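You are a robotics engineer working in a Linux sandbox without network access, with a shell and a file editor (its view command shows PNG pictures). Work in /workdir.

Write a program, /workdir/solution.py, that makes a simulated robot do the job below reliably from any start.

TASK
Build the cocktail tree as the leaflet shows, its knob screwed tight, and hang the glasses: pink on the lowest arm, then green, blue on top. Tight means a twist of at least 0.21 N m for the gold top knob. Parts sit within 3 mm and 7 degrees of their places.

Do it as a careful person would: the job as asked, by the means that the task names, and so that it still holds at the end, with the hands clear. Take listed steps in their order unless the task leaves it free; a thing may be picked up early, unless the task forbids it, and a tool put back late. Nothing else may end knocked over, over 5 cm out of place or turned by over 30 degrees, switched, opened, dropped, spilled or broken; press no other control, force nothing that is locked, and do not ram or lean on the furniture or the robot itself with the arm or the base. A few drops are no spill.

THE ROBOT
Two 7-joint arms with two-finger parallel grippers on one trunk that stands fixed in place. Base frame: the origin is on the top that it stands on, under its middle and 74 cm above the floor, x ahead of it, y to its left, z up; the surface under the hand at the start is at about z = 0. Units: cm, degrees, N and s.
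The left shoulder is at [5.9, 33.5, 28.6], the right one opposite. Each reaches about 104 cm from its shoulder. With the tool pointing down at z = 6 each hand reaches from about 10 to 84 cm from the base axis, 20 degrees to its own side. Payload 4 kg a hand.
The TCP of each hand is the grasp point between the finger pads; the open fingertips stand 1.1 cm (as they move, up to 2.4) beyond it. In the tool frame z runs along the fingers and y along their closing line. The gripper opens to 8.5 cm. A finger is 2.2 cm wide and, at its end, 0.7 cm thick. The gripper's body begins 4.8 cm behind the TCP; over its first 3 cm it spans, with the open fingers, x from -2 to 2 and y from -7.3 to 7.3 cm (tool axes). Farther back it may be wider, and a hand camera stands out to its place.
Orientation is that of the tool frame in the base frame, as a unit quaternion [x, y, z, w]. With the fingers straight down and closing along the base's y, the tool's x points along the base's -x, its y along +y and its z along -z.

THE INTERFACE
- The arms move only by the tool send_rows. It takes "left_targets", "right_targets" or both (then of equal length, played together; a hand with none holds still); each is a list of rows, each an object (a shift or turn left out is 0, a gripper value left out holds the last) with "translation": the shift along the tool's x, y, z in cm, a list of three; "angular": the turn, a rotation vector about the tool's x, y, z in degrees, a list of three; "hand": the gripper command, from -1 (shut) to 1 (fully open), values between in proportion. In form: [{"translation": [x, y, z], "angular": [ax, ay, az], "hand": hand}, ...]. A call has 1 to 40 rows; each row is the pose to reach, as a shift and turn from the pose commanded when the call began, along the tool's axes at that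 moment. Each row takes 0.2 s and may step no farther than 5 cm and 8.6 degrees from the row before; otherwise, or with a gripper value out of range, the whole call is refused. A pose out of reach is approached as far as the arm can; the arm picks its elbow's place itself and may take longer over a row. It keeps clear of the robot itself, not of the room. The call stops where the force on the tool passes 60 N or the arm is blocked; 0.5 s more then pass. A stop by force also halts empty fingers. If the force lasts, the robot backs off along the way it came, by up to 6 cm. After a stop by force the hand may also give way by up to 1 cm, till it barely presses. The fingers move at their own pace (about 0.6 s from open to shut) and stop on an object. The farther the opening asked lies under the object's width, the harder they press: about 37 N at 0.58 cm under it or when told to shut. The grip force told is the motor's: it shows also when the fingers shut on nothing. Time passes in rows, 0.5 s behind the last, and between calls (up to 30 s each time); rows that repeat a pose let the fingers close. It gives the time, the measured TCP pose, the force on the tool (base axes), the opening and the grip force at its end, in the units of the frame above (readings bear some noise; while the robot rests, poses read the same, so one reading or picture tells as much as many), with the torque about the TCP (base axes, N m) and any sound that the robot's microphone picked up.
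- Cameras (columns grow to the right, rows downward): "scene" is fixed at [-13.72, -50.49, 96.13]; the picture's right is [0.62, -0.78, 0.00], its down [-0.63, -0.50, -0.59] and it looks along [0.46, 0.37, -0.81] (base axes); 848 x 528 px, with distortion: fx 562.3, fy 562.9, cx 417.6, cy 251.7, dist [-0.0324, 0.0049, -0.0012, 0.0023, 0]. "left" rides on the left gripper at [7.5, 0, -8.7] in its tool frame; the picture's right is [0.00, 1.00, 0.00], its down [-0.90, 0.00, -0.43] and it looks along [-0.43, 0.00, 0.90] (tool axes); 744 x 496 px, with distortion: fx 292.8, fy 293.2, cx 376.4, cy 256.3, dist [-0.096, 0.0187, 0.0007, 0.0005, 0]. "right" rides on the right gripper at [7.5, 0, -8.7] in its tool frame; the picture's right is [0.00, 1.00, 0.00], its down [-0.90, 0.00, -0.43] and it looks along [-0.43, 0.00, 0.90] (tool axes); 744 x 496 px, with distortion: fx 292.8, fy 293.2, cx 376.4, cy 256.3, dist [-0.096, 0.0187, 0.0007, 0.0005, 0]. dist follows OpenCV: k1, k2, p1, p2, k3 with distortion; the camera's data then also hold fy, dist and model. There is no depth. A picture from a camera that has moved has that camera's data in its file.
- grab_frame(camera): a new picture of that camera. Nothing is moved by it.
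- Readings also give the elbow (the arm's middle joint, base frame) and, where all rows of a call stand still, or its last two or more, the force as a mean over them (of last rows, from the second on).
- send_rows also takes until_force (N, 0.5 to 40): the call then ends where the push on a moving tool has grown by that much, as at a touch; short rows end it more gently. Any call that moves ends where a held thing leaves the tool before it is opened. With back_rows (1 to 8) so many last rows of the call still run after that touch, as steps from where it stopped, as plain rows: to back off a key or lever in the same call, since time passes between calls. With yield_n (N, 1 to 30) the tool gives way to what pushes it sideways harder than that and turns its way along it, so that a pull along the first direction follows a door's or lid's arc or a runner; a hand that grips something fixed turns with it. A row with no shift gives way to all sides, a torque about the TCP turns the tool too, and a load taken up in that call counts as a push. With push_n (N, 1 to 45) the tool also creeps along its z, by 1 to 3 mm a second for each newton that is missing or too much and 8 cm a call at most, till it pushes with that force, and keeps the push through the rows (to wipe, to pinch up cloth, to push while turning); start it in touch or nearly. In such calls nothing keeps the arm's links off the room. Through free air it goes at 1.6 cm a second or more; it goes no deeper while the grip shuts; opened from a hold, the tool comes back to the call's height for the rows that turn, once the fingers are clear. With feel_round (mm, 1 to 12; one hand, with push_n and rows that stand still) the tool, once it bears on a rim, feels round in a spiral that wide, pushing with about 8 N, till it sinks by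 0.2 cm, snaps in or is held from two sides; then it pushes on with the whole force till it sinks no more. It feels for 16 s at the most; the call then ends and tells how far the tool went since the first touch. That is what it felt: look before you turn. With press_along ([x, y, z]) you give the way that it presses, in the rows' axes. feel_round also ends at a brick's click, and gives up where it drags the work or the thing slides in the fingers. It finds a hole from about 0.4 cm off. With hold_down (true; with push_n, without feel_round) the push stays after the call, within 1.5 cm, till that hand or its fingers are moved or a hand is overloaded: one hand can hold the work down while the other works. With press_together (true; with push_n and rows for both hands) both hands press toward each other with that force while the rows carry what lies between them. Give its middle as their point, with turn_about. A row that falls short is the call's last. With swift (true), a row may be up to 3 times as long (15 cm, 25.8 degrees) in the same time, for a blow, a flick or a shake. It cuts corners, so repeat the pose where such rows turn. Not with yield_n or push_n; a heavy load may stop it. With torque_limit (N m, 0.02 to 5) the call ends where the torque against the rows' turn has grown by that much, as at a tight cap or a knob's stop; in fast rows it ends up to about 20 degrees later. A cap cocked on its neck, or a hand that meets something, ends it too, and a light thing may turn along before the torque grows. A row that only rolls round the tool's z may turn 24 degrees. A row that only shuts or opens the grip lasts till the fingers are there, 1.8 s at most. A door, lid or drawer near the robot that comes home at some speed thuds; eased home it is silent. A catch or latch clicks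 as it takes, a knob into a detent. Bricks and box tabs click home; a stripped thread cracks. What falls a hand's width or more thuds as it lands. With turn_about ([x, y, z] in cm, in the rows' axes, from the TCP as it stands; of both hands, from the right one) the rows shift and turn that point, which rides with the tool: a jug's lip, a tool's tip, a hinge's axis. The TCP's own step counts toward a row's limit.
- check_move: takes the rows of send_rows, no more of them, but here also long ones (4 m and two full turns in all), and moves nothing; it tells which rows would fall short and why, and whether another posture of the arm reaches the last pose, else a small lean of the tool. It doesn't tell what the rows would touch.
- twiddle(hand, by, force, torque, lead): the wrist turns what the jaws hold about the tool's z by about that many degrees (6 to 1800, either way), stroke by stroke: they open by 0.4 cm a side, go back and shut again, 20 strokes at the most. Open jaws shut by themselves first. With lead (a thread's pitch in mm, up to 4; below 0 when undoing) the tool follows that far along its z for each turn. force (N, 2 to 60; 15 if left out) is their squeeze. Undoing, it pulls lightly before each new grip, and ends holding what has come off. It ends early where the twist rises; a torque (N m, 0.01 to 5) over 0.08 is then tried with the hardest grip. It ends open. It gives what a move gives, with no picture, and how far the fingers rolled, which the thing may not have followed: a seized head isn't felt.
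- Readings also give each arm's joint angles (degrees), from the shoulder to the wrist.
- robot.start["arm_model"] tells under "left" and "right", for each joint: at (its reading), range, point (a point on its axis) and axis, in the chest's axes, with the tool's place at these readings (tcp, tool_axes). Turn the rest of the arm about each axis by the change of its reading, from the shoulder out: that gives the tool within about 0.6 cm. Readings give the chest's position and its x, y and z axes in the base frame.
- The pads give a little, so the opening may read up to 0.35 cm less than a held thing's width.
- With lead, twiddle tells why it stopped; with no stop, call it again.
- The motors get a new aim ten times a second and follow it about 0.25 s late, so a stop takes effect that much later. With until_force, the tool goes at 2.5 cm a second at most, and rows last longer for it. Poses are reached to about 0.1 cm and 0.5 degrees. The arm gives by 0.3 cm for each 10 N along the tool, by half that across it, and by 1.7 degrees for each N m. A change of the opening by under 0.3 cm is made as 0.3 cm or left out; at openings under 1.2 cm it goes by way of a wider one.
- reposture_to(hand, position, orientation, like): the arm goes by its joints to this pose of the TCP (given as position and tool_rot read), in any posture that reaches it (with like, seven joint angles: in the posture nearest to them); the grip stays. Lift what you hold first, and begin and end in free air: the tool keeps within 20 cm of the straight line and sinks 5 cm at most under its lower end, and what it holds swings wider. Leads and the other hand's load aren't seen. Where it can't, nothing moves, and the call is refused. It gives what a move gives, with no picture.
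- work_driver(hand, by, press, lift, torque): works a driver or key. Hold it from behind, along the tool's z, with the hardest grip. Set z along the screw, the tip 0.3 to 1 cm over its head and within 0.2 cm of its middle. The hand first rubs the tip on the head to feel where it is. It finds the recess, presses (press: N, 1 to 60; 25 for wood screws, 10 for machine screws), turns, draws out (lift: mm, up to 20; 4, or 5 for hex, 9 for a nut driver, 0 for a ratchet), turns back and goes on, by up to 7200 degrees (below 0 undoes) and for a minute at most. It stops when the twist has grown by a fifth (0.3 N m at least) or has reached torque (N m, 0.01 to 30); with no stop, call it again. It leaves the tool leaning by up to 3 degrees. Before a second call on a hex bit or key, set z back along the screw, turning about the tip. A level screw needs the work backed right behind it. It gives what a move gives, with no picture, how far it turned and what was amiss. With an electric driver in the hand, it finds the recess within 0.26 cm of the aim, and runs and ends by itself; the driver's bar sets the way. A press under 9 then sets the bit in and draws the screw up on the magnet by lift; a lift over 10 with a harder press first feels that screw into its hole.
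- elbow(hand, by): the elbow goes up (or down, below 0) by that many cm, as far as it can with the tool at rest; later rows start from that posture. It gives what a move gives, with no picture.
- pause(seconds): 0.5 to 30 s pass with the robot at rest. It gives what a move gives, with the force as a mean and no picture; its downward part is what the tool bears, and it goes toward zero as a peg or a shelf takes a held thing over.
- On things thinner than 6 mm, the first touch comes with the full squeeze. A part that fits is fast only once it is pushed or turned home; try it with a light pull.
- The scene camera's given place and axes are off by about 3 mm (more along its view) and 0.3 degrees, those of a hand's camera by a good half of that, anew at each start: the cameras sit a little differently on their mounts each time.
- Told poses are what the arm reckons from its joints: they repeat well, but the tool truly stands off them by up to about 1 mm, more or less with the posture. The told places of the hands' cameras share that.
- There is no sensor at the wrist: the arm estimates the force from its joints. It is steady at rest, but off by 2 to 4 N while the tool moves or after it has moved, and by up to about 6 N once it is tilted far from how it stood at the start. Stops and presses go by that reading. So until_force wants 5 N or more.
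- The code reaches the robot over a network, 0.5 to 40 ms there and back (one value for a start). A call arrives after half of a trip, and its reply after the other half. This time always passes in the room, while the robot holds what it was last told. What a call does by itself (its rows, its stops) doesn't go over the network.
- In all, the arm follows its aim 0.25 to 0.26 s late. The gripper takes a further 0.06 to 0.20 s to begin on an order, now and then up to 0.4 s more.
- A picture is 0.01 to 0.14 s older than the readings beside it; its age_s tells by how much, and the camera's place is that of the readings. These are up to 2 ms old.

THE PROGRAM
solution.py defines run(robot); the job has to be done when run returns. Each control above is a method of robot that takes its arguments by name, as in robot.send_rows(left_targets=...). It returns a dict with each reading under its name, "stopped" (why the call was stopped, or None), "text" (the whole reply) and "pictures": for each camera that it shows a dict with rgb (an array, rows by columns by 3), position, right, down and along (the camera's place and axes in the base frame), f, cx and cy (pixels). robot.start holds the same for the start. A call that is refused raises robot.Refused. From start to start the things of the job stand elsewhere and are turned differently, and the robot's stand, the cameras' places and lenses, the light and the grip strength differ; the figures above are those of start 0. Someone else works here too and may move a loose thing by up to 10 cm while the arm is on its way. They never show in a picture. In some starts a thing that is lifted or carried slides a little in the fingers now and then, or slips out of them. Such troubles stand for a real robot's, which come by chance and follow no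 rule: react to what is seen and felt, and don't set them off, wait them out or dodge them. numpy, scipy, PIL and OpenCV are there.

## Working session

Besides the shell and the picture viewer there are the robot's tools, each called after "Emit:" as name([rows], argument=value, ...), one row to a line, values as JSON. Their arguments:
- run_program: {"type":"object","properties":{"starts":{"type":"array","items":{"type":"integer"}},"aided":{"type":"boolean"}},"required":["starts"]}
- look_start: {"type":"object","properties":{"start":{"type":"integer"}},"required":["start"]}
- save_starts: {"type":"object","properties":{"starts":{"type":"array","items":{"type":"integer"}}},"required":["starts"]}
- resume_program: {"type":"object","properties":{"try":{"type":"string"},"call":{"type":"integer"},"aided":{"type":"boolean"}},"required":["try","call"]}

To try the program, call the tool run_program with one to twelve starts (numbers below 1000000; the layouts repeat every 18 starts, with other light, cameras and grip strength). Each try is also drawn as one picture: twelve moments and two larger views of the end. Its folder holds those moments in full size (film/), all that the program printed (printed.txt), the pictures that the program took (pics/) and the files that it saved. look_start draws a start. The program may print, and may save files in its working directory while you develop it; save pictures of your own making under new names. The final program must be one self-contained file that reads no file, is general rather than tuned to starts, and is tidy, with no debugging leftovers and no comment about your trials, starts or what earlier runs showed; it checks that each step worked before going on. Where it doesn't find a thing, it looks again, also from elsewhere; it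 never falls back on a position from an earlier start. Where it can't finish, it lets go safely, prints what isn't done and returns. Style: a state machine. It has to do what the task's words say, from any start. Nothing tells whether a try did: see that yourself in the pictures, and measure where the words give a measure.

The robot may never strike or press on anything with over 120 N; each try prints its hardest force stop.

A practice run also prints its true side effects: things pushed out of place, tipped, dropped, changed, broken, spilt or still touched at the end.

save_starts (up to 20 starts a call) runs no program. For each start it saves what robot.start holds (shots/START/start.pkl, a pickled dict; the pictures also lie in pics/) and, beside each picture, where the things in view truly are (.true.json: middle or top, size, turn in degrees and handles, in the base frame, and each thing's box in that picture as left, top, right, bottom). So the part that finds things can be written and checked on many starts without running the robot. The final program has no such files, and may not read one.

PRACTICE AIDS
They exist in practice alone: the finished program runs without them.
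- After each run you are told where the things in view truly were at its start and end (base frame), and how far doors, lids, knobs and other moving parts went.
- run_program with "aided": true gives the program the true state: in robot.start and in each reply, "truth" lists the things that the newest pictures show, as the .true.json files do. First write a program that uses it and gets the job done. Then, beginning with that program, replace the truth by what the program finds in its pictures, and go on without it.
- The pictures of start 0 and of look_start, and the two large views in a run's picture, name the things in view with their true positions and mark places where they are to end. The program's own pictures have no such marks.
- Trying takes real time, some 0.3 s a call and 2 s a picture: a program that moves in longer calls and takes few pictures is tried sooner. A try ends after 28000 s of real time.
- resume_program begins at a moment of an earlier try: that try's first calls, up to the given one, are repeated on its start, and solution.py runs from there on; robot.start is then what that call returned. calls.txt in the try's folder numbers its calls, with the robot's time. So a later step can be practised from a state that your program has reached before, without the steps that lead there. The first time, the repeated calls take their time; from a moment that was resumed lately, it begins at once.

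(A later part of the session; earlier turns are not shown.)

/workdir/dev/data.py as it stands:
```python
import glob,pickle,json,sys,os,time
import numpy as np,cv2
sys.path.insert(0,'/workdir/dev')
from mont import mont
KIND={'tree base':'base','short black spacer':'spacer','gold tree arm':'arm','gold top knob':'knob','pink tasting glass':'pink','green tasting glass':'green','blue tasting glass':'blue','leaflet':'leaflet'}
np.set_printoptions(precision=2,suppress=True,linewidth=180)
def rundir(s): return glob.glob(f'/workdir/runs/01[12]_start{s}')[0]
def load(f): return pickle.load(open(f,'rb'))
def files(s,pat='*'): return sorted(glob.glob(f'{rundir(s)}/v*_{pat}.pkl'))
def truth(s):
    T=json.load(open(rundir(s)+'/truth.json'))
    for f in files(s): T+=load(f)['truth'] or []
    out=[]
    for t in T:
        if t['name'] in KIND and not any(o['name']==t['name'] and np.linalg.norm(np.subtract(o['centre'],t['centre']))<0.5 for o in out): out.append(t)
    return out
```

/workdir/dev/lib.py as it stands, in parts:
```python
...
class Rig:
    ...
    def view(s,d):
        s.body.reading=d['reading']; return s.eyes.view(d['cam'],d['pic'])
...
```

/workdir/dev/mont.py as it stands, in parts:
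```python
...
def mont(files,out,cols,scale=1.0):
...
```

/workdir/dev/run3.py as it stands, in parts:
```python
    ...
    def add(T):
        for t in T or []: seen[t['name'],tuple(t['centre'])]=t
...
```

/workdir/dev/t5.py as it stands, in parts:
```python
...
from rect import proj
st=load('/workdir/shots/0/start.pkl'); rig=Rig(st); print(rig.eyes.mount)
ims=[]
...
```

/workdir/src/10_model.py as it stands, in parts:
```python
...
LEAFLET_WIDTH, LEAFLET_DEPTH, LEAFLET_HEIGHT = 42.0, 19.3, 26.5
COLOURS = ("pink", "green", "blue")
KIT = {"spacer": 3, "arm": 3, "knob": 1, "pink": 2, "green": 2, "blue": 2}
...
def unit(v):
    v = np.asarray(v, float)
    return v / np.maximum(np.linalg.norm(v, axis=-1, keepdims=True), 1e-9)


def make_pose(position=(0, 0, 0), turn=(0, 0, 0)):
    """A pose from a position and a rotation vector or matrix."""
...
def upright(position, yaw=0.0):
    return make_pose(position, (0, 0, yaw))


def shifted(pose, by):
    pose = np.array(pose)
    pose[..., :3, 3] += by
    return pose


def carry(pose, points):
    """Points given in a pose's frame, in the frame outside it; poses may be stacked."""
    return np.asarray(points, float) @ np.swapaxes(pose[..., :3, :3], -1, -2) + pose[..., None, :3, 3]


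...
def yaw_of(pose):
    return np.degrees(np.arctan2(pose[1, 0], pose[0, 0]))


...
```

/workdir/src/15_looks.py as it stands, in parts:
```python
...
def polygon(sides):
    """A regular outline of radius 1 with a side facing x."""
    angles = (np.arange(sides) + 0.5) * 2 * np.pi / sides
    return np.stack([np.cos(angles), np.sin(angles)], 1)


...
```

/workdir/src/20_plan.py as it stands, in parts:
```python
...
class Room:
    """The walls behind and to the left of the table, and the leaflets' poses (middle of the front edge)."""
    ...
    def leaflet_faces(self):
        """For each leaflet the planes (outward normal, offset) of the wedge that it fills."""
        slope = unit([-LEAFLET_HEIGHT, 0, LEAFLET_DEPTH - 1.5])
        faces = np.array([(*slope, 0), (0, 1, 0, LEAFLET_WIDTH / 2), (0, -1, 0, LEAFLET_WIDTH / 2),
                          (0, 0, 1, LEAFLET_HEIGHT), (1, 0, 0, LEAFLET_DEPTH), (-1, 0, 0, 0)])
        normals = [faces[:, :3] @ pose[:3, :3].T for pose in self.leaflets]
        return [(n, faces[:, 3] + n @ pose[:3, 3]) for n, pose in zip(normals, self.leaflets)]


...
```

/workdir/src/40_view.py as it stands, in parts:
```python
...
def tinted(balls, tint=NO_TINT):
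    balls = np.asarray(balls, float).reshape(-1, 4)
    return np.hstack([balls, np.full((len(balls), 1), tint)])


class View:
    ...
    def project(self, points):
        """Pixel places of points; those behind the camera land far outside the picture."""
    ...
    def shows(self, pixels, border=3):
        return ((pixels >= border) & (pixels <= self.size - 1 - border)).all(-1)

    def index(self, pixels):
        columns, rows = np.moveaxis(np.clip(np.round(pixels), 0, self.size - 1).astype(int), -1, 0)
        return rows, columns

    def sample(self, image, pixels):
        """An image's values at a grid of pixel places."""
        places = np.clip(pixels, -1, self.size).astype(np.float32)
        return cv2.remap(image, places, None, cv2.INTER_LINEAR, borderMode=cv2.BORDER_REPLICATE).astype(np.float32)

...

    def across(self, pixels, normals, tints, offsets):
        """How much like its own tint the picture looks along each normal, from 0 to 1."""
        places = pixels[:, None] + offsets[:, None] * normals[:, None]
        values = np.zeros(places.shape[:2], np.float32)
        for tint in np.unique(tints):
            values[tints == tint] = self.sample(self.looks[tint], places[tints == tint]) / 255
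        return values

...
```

View /workdir/pics/m1.png

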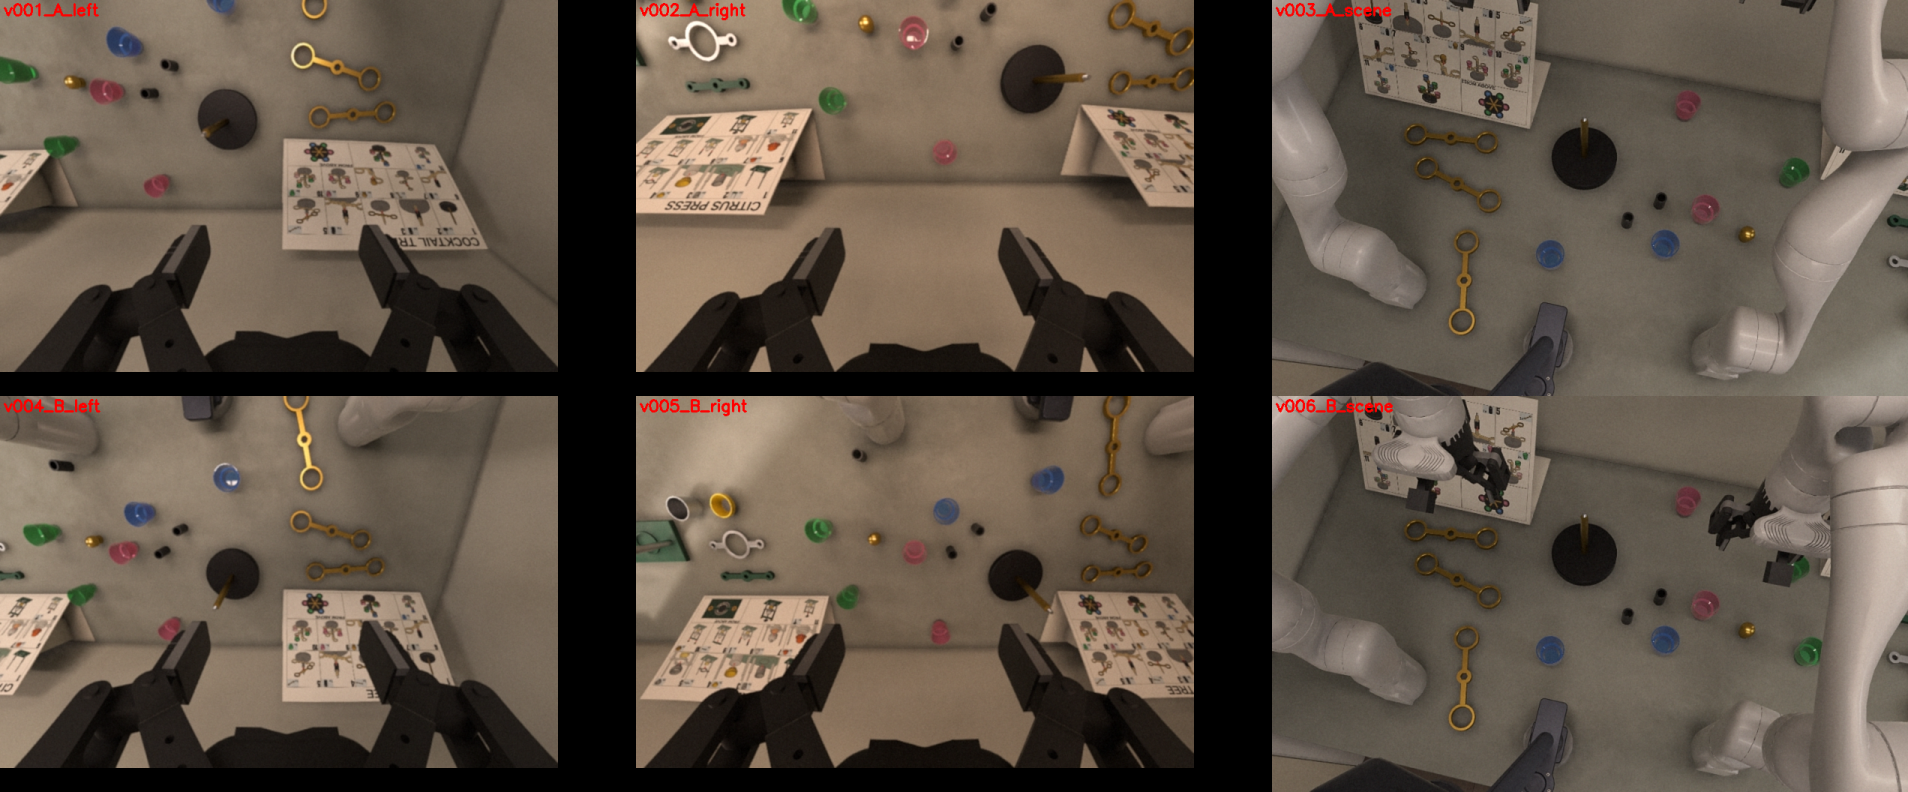

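```bash
cd /workdir && cat > dev/t6.py <<'E'
from lib import *
ims=[]
xs=np.arange(-2,80,0.4); ys=np.arange(125,-125,-0.4)
G=np.stack(np.broadcast_arrays(xs[::-1,None],ys[None,:],0*xs[:,None]),-1)
for s in range(18,36):
    rig=Rig(load(rundir(s)+'/start.pkl'))
    print(s,[(t['centre'][:2],t['yaw']) for t in truth(s) if t['name']=='leaflet'], 'ymin',min(t['centre'][1] for t in truth(s) if t['name']!='leaflet'),'ymax',max(t['centre'][1] for t in truth(s) if t['name']!='leaflet'))
    S=0;N=0
    for f in files(s,'[AB]_*'):
        v=rig.view(load(f)); px=v.project(G)
        m=np.ones(v.rgb.shape[:2],np.uint8)
        for b in v.blockers:
            d=np.linalg.norm(b[:3]-v.origin)
            if d<b[3]+.5: continue
            u=unit(b[:3]-v.origin); a=unit(np.cross(u,[1,0.1,0.2])); c=np.cross(u,a)
            ring=b[:3]+b[3]*(polygon(12)@[a,c]); p=v.project(ring)
            if np.abs(p).max()<3000: cv2.fillConvexPoly(m,p.astype(np.int32),0)
        w=v.shows(px)*m[v.index(px)]
        im=v.sample(v.rgb,px); im=im/np.median(im[w>0],0)*120
        S=S+im*w[...,None]; N=N+w
    im=np.clip(S/np.maximum(N,1)[...,None],0,255).astype(np.uint8)[...,::-1].copy()
    cv2.putText(im,str(s),(3,15),0,0.5,(0,0,255),1); ims.append(im)
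mont(ims,'/workdir/pics/m1.png',3)
E
cd dev && time python3 t6.py
```

```text
18 [([57.8, 36.9], -91.0)] ymin -49.3 ymax 33.6
19 [([53.9, -28.0], -90.0), ([53.5, 83.8], -90.0)] ymin 16.8 ymax 75.4
20 [([58.4, 54.2], -91.0)] ymin -22.4 ymax 53.6
21 [([57.7, 18.8], -86.0)] ymin -45.2 ymax 17.8
22 [([58.9, 57.6], -89.0), ([58.9, -53.0], -90.0)] ymin -27.3 ymax 52.3
23 [([57.7, 62.3], -86.0), ([58.9, -43.0], -90.0)] ymin -11.9 ymax 63.3
24 [([59.6, 23.9], -90.0)] ymin -50.9 ymax 26.6
25 [([58.0, 52.6], -90.0)] ymin -20.1 ymax 50.8
26 [([58.7, 22.0], -93.0)] ymin -45.6 ymax 17.4
27 [([58.1, 25.3], -89.0), ([58.9, -83.0], -90.0)] ymin -57.3 ymax 22.0
28 [([58.4, 12.5], -91.0), ([58.9, -93.0], -90.0)] ymin -69.0 ymax 7.2
29 [([58.9, 13.0], -90.0)] ymin -59.9 ymax 13.1
30 [([57.4, 52.0], -89.0)] ymin -20.5 ymax 58.6
31 [([57.0, 31.2], -90.0), ([58.9, -73.0], -90.0)] ymin -47.4 ymax 29.6
32 [([59.3, 43.4], -91.0), ([58.9, -63.0], -90.0)] ymin -31.3 ymax 50.1
33 [([53.6, 25.9], -90.0)] ymin -50.5 ymax 27.1
34 [([58.3, 20.5], -90.0)] ymin -51.8 ymax 23.6
35 [([59.4, 60.3], -89.0), ([58.9, -43.0], -90.0)] ymin -11.5 ymax 60.0
real	0m8.867s
user	0m8.125s
sys	0m0.884s
```

View /workdir/pics/m1.png

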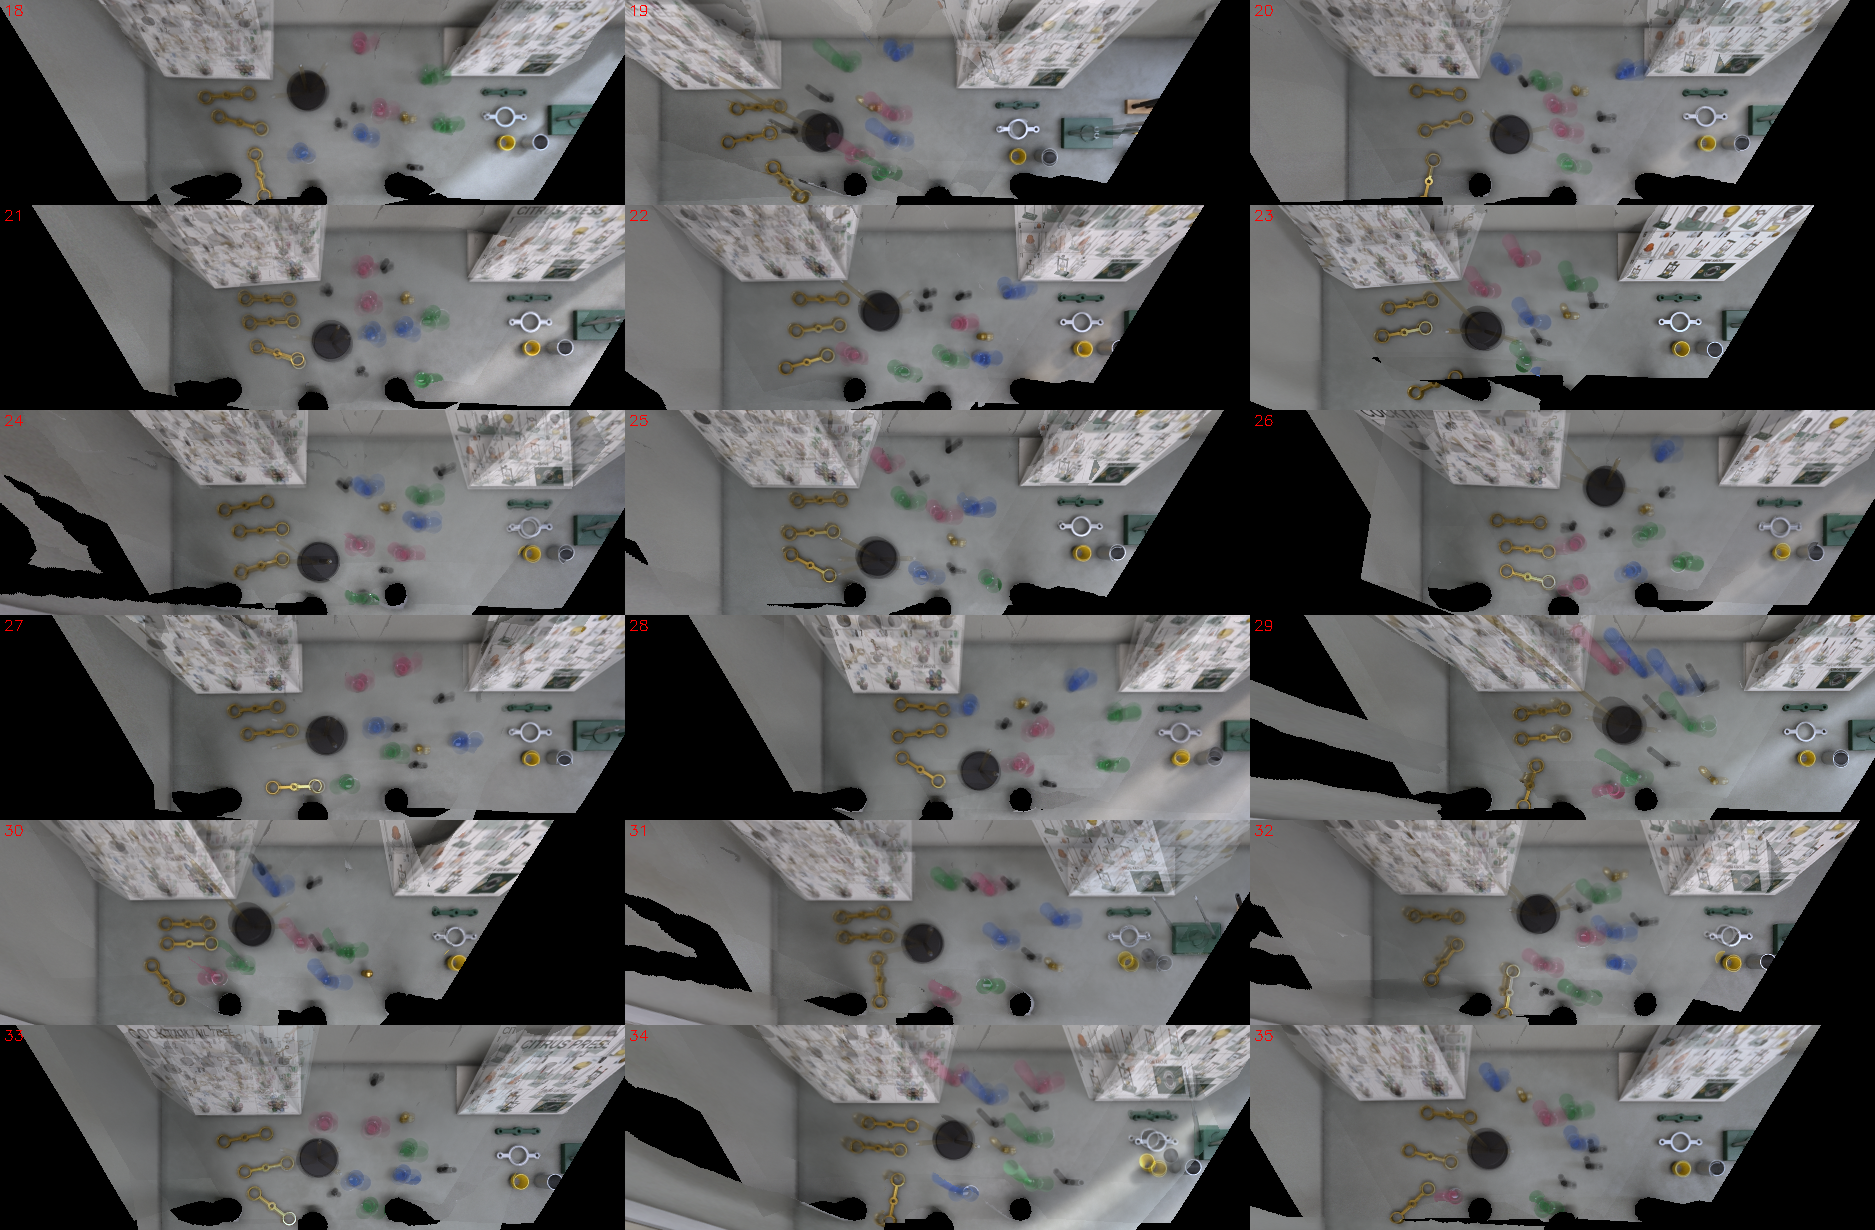

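```bash
cd /workdir && python3 - <<'E'
p='src/40_view.py'; s=open(p).read()
s=s.replace('''    def across(self, pixels''','''    def depths(self, others):
        """For each pixel the distance to the nearest ball that it shows."""
        balls = np.vstack([self.blockers, others])
        ranges = np.linalg.norm(balls[:, :3] - self.origin, axis=1)
        rays = unit(balls[:, :3] - self.origin)
        aside = unit(np.cross(rays, (0.9, 0.3, 0.1)))
        rims = self.project(balls[:, None, :3] + balls[:, None, 3:4] * (polygon(12) @ np.stack([aside, np.cross(rays, aside)], 1)))
        image = np.full(self.rgb.shape[:2], np.inf, np.float32)
        for k in np.argsort(-ranges):
            if ranges[k] > balls[k, 3] + 0.5 and np.abs(rims[k]).max() < 3000:
                cv2.fillConvexPoly(image, rims[k].astype(np.int32), float(ranges[k]))
        return image

    def across(self, pixels''')
open(p,'w').write(s)
E
cat > src/50_find.py <<'E'
# ---------------------------------------------------------------- finding things

class Mosaic:
    """What some views show, laid on level planes over the table."""
    CELL, LIGHT = 0.5, len(TINTS)
    XS, YS = np.arange(-8, 82, CELL), np.arange(-130, 130, CELL)

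    def __init__(self, views, others=tinted([])):
        self.views, self.layers = views, {}
        self.depths = [view.depths(others) for view in views]

    def layer(self, height):
        """Summed over the views that see a cell: its look for each tint, its log brightness, and 1."""
        if height not in self.layers:
            cells = np.stack(np.broadcast_arrays(self.XS[:, None], self.YS, float(height)), -1)
            total = 0
            for view, depths in zip(self.views, self.depths):
                pixels = view.project(cells)
                seen = view.shows(pixels) & (np.linalg.norm(cells - view.origin, axis=-1) < depths[view.index(pixels)])
                values = [view.sample(looks, pixels) / 255 for looks in view.looks]
                values += [np.log(view.sample(view.brightness, pixels) + 0.1), np.ones(seen.shape, np.float32)]
                total = total + np.array(values) * seen
            self.layers[height] = total
        return self.layers[height]

    def mean(self, channel, points):
        """For a set of points moved to each cell: the mean of a channel there, and how many views see them."""
        steps, heights = np.round(points[:, :2] / self.CELL).astype(int), np.round(points[:, 2]).astype(int)
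        reach, sums = np.abs(steps).max(0), 0
        for height in np.unique(heights):
            kernel = np.zeros(2 * reach + 1, np.float32)
            np.add.at(kernel, tuple((steps[heights == height] + reach).T), 1 / len(points))
            sums = sums + np.array([cv2.filter2D(plane, -1, kernel, borderType=cv2.BORDER_CONSTANT)
                                    for plane in self.layer(height)[[channel, -1]]])
        return sums[0] / np.maximum(sums[1], 0.01), sums[1]

    def contrast(self, channel, inside, outside):
        """How far a channel is higher at the points inside a thing than at those outside, for the thing at each cell."""
        (high, seen_inside), (low, seen_outside) = self.mean(channel, inside), self.mean(channel, outside)
        seen = np.maximum(np.minimum(seen_inside, seen_outside), 0)
        return (high - low) * seen / (seen + 0.3)

    def peaks(self, channel, patterns, count, apart, allowed):
        """The best matches (score, pose) of patterns, each a pose at the origin with its points inside and outside."""
        best, which = np.full(allowed.shape, -1.0), np.zeros(allowed.shape, int)
        for k, (pose, inside, outside) in enumerate(patterns):
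            scores = self.contrast(channel, carry(pose, inside), carry(pose, outside))
            which[scores > best] = k
            best = np.maximum(best, scores)
        best[~allowed], found = -1, []
        for _ in range(count):
            i, j = np.unravel_index(best.argmax(), best.shape)
            found.append((best[i, j], shifted(patterns[which[i, j]][0], (self.XS[i], self.YS[j], 0))))
            best[np.hypot(self.XS[:, None] - self.XS[i], self.YS - self.YS[j]) < apart] = -1
        return found

    def crease(self, axis, start, end, along):
        """The place of the darkest straight line between start and end on an axis, and how dark it is."""
        light, seen = np.moveaxis(self.layer(0)[-2:], 1 + axis, 1)[..., along]
        light = np.where(seen > 0, light / np.maximum(seen, 1), np.nan)
        dips = np.minimum(light[:-10], light[10:]) - light[5:-5]
        darkness = np.nan_to_num(np.clip(dips, -0.15, 0.15)).mean(1)
        places = (self.XS, self.YS)[axis][5:-5]
        darkness[(places < start) | (places > end)] = -1
        return places[darkness.argmax()], darkness.max()


def leaflet_points(inset, heights=range(0, 25, 4)):
    """Points along the front edge and the sides of a leaflet's sloping face, so far inside them."""
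    front = [(inset, y, 0) for y in np.arange(-20, 20.1, 2)]
    sides = [(z * LEAFLET_SLOPE + x, side * (LEAFLET_WIDTH / 2 - inset), z)
             for z in heights for side in (-1, 1) for x in (0.5, 1)]
    return np.array(front + sides)


def find_room(views):
    """The leaflets, by their bright borders, and the walls, by the creases at their feet; None if not plain."""
    mosaic = Mosaic(views)
    patterns = [(upright((0, 0, 0), yaw), leaflet_points(0.6), leaflet_points(-1.0)) for yaw in np.arange(-7.5, 8, 1.5)]
    allowed = np.broadcast_to((mosaic.XS[:, None] > 35) & (mosaic.XS[:, None] < 62), (len(mosaic.XS), len(mosaic.YS)))
    found = mosaic.peaks(mosaic.LIGHT, patterns, 3, LEAFLET_WIDTH, allowed)
    leaflets = [pose for score, pose in found[:2]]
    rear = max(pose[0, 3] for pose in leaflets) + LEAFLET_DEPTH
    right, left = sorted(pose[1, 3] for pose in leaflets)
    back, d1 = mosaic.crease(0, rear - 2, rear + 6, (mosaic.YS > right + 24) & (mosaic.YS < left - 24))
    side, d2 = mosaic.crease(1, left + 23, left + 50, (mosaic.XS > 12) & (mosaic.XS < 48))
    return Room(back, side, leaflets), [s for s, _ in found], d1, d2
E
sed -i 's/^COLOURS = /LEAFLET_SLOPE = (LEAFLET_DEPTH - 1.5) \/ LEAFLET_HEIGHT    # of its face: back for each cm up\nCOLOURS = /' src/10_model.py
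sed -i 's/slope = unit(\[-LEAFLET_HEIGHT, 0, LEAFLET_DEPTH - 1.5\])/slope = unit([-1, 0, LEAFLET_SLOPE])/' src/20_plan.py
cat > dev/t7.py <<'E'
from lib import *
for s in range(18,36):
    rig=Rig(load(rundir(s)+'/start.pkl')); t=time.time()
    V=[rig.view(load(f)) for f in files(s,'[AB]_*')]; t1=time.time()
    room,sc,d1,d2=find_room(V)
    print(s,np.array(sc),room.back,round(d1,3),room.side,round(d2,3),[(round(p[0,3]+9.65,1),p[1,3],round(yaw_of(p)-90)) for p in room.leaflets],'|',[(*t['centre'][:2],t['yaw']) for t in truth(s) if t['name']=='leaflet'],f'{t1-t:.1f} {time.time()-t1:.1f}'.replace('np.float64',''))
E
cd dev && time python3 t7.py | sed 's/np.float64//g'
```

```text
18 [0.4  0.4  0.19] 69.0 0.143 65.5 0.139 [((58.2), (39.0), -92), ((59.2), (-75.0), -90)] | [(57.8, 36.9, -91.0)] 0.2 2.2
19 [0.39 0.29 0.29] 64.5 0.049 110.5 0.139 [((50.6), (-97.0), -82), ((54.2), (85.0), -90)] | [(53.9, -28.0, -90.0), (53.5, 83.8, -90.0)] 0.2 2.1
20 [0.39 0.37 0.16] 69.0 0.127 86.0 0.139 [((58.6), (55.5), -90), ((59.2), (-55.0), -92)] | [(58.4, 54.2, -91.0)] 0.1 2.2
21 [0.34 0.33 0.15] 69.0 0.135 56.0 0.145 [((57.6), (18.5), -84), ((59.2), (-85.0), -90)] | [(57.7, 18.8, -86.0)] 0.1 2.2
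22 [0.4  0.38 0.2 ] 69.0 0.133 85.5 0.144 [((59.2), (-55.5), -92), ((59.6), (59.0), -88)] | [(58.9, 57.6, -89.0), (58.9, -53.0, -90.0)] 0.1 2.2
23 [0.43 0.38 0.19] 69.0 0.138 96.0 0.142 [((59.2), (-44.5), -90), ((58.2), (63.0), -84)] | [(57.7, 62.3, -86.0), (58.9, -43.0, -90.0)] 0.1 2.0
24 [0.34 0.29 0.17] 68.0 0.08 55.0 0.099 [((59.6), (25.5), -90), ((57.6), (-83.0), -90)] | [(59.6, 23.9, -90.0)] 0.1 2.0
25 [0.36 0.33 0.18] 69.0 0.076 86.0 0.149 [((59.2), (-54.5), -90), ((58.6), (54.0), -90)] | [(58.0, 52.6, -90.0)] 0.1 2.1
26 [0.48 0.35 0.19] 69.0 0.128 56.0 0.128 [((59.2), (-84.5), -92), ((59.2), (23.0), -93)] | [(58.7, 22.0, -93.0)] 0.1 2.0
27 [0.39 0.37 0.15] 68.5 0.146 55.5 0.132 [((58.6), (26.5), -90), ((59.2), (-84.5), -90)] | [(58.1, 25.3, -89.0), (58.9, -83.0, -90.0)] 0.1 2.0
28 [0.47 0.4  0.11] 68.0 0.145 45.5 0.138 [((58.6), (13.0), -90), ((58.6), (-94.0), -90)] | [(58.4, 12.5, -91.0), (58.9, -93.0, -90.0)] 0.1 2.0
29 [0.36 0.29 0.13] 69.0 0.118 45.0 0.131 [((59.2), (-96.0), -90), ((59.2), (15.5), -88)] | [(58.9, 13.0, -90.0)] 0.1 2.0
30 [0.39 0.37 0.19] 69.0 0.127 86.0 0.143 [((58.2), (54.0), -88), ((59.2), (-55.0), -90)] | [(57.4, 52.0, -89.0)] 0.1 2.0
31 [0.36 0.34 0.22] 68.5 0.124 66.0 0.035 [((57.6), (31.5), -90), ((59.2), (-73.5), -88)] | [(57.0, 31.2, -90.0), (58.9, -73.0, -90.0)] 0.1 2.0
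32 [0.34 0.26 0.18] 69.0 0.121 75.5 0.135 [((59.6), (-65.5), -92), ((59.6), (45.5), -90)] | [(59.3, 43.4, -91.0), (58.9, -63.0, -90.0)] 0.1 2.0
33 [0.43 0.38 0.17] 64.0 0.146 60.5 0.142 [((53.6), (-79.5), -90), ((53.6), (26.0), -90)] | [(53.6, 25.9, -90.0)] 0.1 2.0
34 [0.34 0.29 0.16] 69.0 0.124 55.5 0.123 [((58.6), (22.0), -90), ((59.6), (-85.5), -90)] | [(58.3, 20.5, -90.0)] 0.1 1.9
35 [0.43 0.39 0.16] 69.0 0.133 95.5 0.146 [((59.6), (61.5), -88), ((59.2), (-45.0), -92)] | [(59.4, 60.3, -89.0), (58.9, -43.0, -90.0)] 0.1 2.0
real	0m40.765s
user	0m40.467s
sys	0m0.456s
```

```bash
cd /workdir && cat > dev/t8.py <<'E'
from lib import *
R=[]; ims=[]
for s in (18,20,24,27,33):
    rig=Rig(load(rundir(s)+'/start.pkl'))
    V=[rig.view(load(f)) for f in files(s,'[AB]_left')+files(s,'A_right')]
    t=max([t for t in truth(s) if t['name']=='leaflet'],key=lambda t:t['centre'][1]); P=upright((*t['centre'][:2],0),t['yaw']+90)@make_pose((-9.65,0,0))
    best=[]
    for x0 in np.arange(-1,1.6,0.25):
        for sl in np.arange(0.4,0.75,0.02):
            Z,Y=np.meshgrid(np.arange(22,2,-0.2),np.arange(15,-19,-0.2),indexing='ij'); G=carry(P,np.stack([x0+sl*Z,Y,Z],-1))
            I=[v.sample(v.brightness,v.project(G)) for v in V[:2]]; I=[i-cv2.GaussianBlur(i,(0,0),8) for i in I]
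            best.append((np.corrcoef(I[0].ravel(),I[1].ravel())[0,1],x0,sl))
    c,x0,sl=max(best); print(s,c,x0,sl)
    Z,Y=np.meshgrid(np.arange(30,-3,-0.1),np.arange(26,-26,-0.1),indexing='ij'); G=carry(P,np.stack([x0+sl*Z,Y,Z],-1))
    if len(ims)<6:
      for v in V:
        im=v.sample(v.rgb,v.project(G)).astype(np.uint8)[...,::-1].copy(); cv2.rectangle(im,(50,35),(470,300),(0,0,255),1); ims.append(im)
mont(ims,'/workdir/pics/m1.png',3)
E
cd dev && time python3 t8.py
```

```text
18 0.7710650623008585 -0.25 0.5600000000000002
20 0.9706639902250127 -0.25 0.5800000000000002
24 0.6796723009949867 -0.5 0.5800000000000002
27 0.6735477152854912 -0.25 0.5600000000000002
33 0.8039780110602209 -0.25 0.5800000000000002
real	0m2.834s
user	0m2.919s
sys	0m0.128s
```

View /workdir/pics/m1.png

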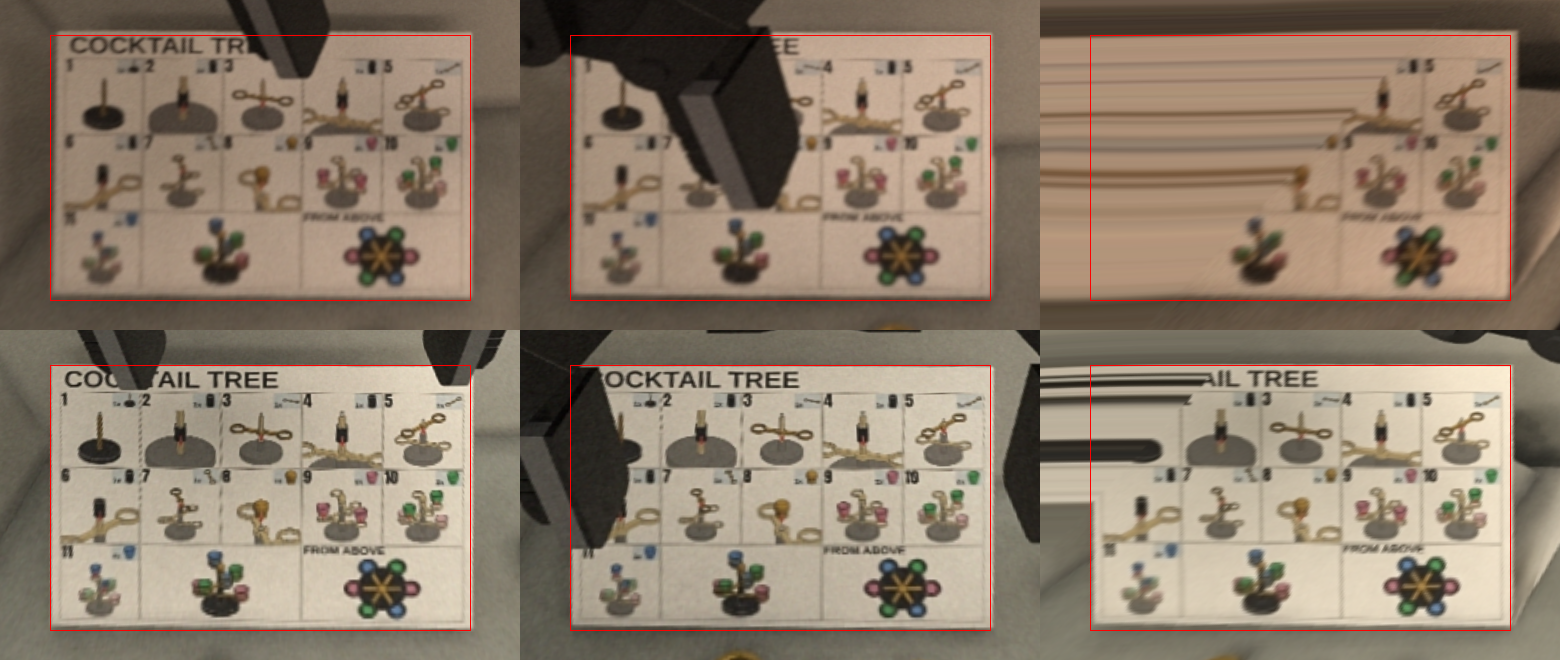

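```bash
cd /workdir && python3 - <<'E'
p='src/10_model.py'; s=open(p).read()
s=s.replace("LEAFLET_SLOPE = (LEAFLET_DEPTH - 1.5) / LEAFLET_HEIGHT ","LEAFLET_SLOPE = 0.577")
open(p,'w').write(s)
p='src/50_find.py'; s=open(p).read()
a=s.index('def leaflet_points'); b=s.index('def find_room')
s=s[:a]+'''def leaflet_points(inset):
    """Points along the front edge and the sides of a leaflet's sloping face, so far inside them."""
    front = [(inset, y, 0) for y in np.arange(-20, 20.1, 1.5)]
    sides = [(z * LEAFLET_SLOPE + x, side * (LEAFLET_WIDTH / 2 - inset), z)
             for z in range(1, 26, 4) for side in (-1, 1) for x in (-0.25, 0.25)]
    return np.array(front + sides)


'''+s[b:]
open(p,'w').write(s)
E
cd dev && time python3 t7.py | sed 's/np.float64//g'
```

```text
18 [0.5  0.49 0.19] 69.0 0.144 65.5 0.139 [((59.2), (-73.5), -90), ((58.2), (37.5), -92)] | [(57.8, 36.9, -91.0)] 0.2 2.2
19 [0.45 0.41 0.37] 68.5 0.04 18.0 0.008 [((54.2), (-29.0), -90), ((50.6), (-96.0), -82)] | [(53.9, -28.0, -90.0), (53.5, 83.8, -90.0)] 0.1 2.3
20 [0.49 0.46 0.14] 69.0 0.13 86.0 0.139 [((58.6), (54.5), -92), ((59.2), (-54.0), -90)] | [(58.4, 54.2, -91.0)] 0.1 2.3
21 [0.45 0.42 0.14] 69.0 0.135 56.0 0.145 [((58.2), (18.5), -86), ((59.2), (-84.0), -90)] | [(57.7, 18.8, -86.0)] 0.1 2.3
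22 [0.53 0.47 0.19] 69.0 0.139 85.5 0.144 [((59.2), (-54.0), -90), ((59.6), (57.5), -88)] | [(58.9, 57.6, -89.0), (58.9, -53.0, -90.0)] 0.1 2.4
23 [0.51 0.47 0.19] 69.0 0.138 96.0 0.142 [((59.2), (-43.5), -90), ((58.2), (62.0), -86)] | [(57.7, 62.3, -86.0), (58.9, -43.0, -90.0)] 0.1 2.3
24 [0.45 0.43 0.13] 68.0 0.08 55.0 0.099 [((59.6), (24.5), -90), ((58.6), (-83.0), -90)] | [(59.6, 23.9, -90.0)] 0.1 2.4
25 [0.44 0.43 0.14] 69.0 0.079 86.0 0.149 [((58.6), (53.0), -90), ((59.6), (-54.5), -90)] | [(58.0, 52.6, -90.0)] 0.1 2.3
26 [0.53 0.48 0.2 ] 69.0 0.128 56.0 0.128 [((59.2), (-83.5), -92), ((59.2), (23.0), -93)] | [(58.7, 22.0, -93.0)] 0.1 2.4
27 [0.5  0.47 0.15] 68.5 0.146 55.5 0.132 [((59.2), (-83.5), -90), ((58.6), (26.0), -90)] | [(58.1, 25.3, -89.0), (58.9, -83.0, -90.0)] 0.2 2.4
28 [0.55 0.5  0.11] 68.0 0.145 45.5 0.138 [((58.6), (12.5), -90), ((58.6), (-93.5), -90)] | [(58.4, 12.5, -91.0), (58.9, -93.0, -90.0)] 0.1 2.3
29 [0.45 0.43 0.15] 69.0 0.122 45.0 0.131 [((59.2), (-94.0), -90), ((59.2), (13.5), -90)] | [(58.9, 13.0, -90.0)] 0.1 2.6
30 [0.53 0.5  0.23] 69.0 0.127 86.0 0.143 [((59.2), (-53.5), -90), ((58.2), (52.5), -90)] | [(57.4, 52.0, -89.0)] 0.1 2.3
31 [0.5  0.44 0.23] 68.5 0.124 66.0 0.035 [((59.2), (-73.5), -90), ((57.6), (32.0), -90)] | [(57.0, 31.2, -90.0), (58.9, -73.0, -90.0)] 0.1 2.5
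32 [0.38 0.37 0.16] 69.0 0.13 75.5 0.135 [((59.6), (-64.0), -90), ((59.6), (44.0), -92)] | [(59.3, 43.4, -91.0), (58.9, -63.0, -90.0)] 0.1 2.4
33 [0.5  0.5  0.16] 64.0 0.146 60.5 0.142 [((53.6), (26.0), -90), ((53.6), (-78.5), -90)] | [(53.6, 25.9, -90.0)] 0.1 2.4
34 [0.44 0.35 0.16] 69.0 0.125 55.5 0.123 [((58.6), (21.0), -90), ((59.6), (-84.0), -90)] | [(58.3, 20.5, -90.0)] 0.1 2.3
35 [0.5  0.48 0.17] 69.0 0.135 95.5 0.146 [((59.6), (60.5), -88), ((59.2), (-43.5), -90)] | [(59.4, 60.3, -89.0), (58.9, -43.0, -90.0)] 0.1 2.3
real	0m46.249s
user	0m46.111s
sys	0m0.335s
```

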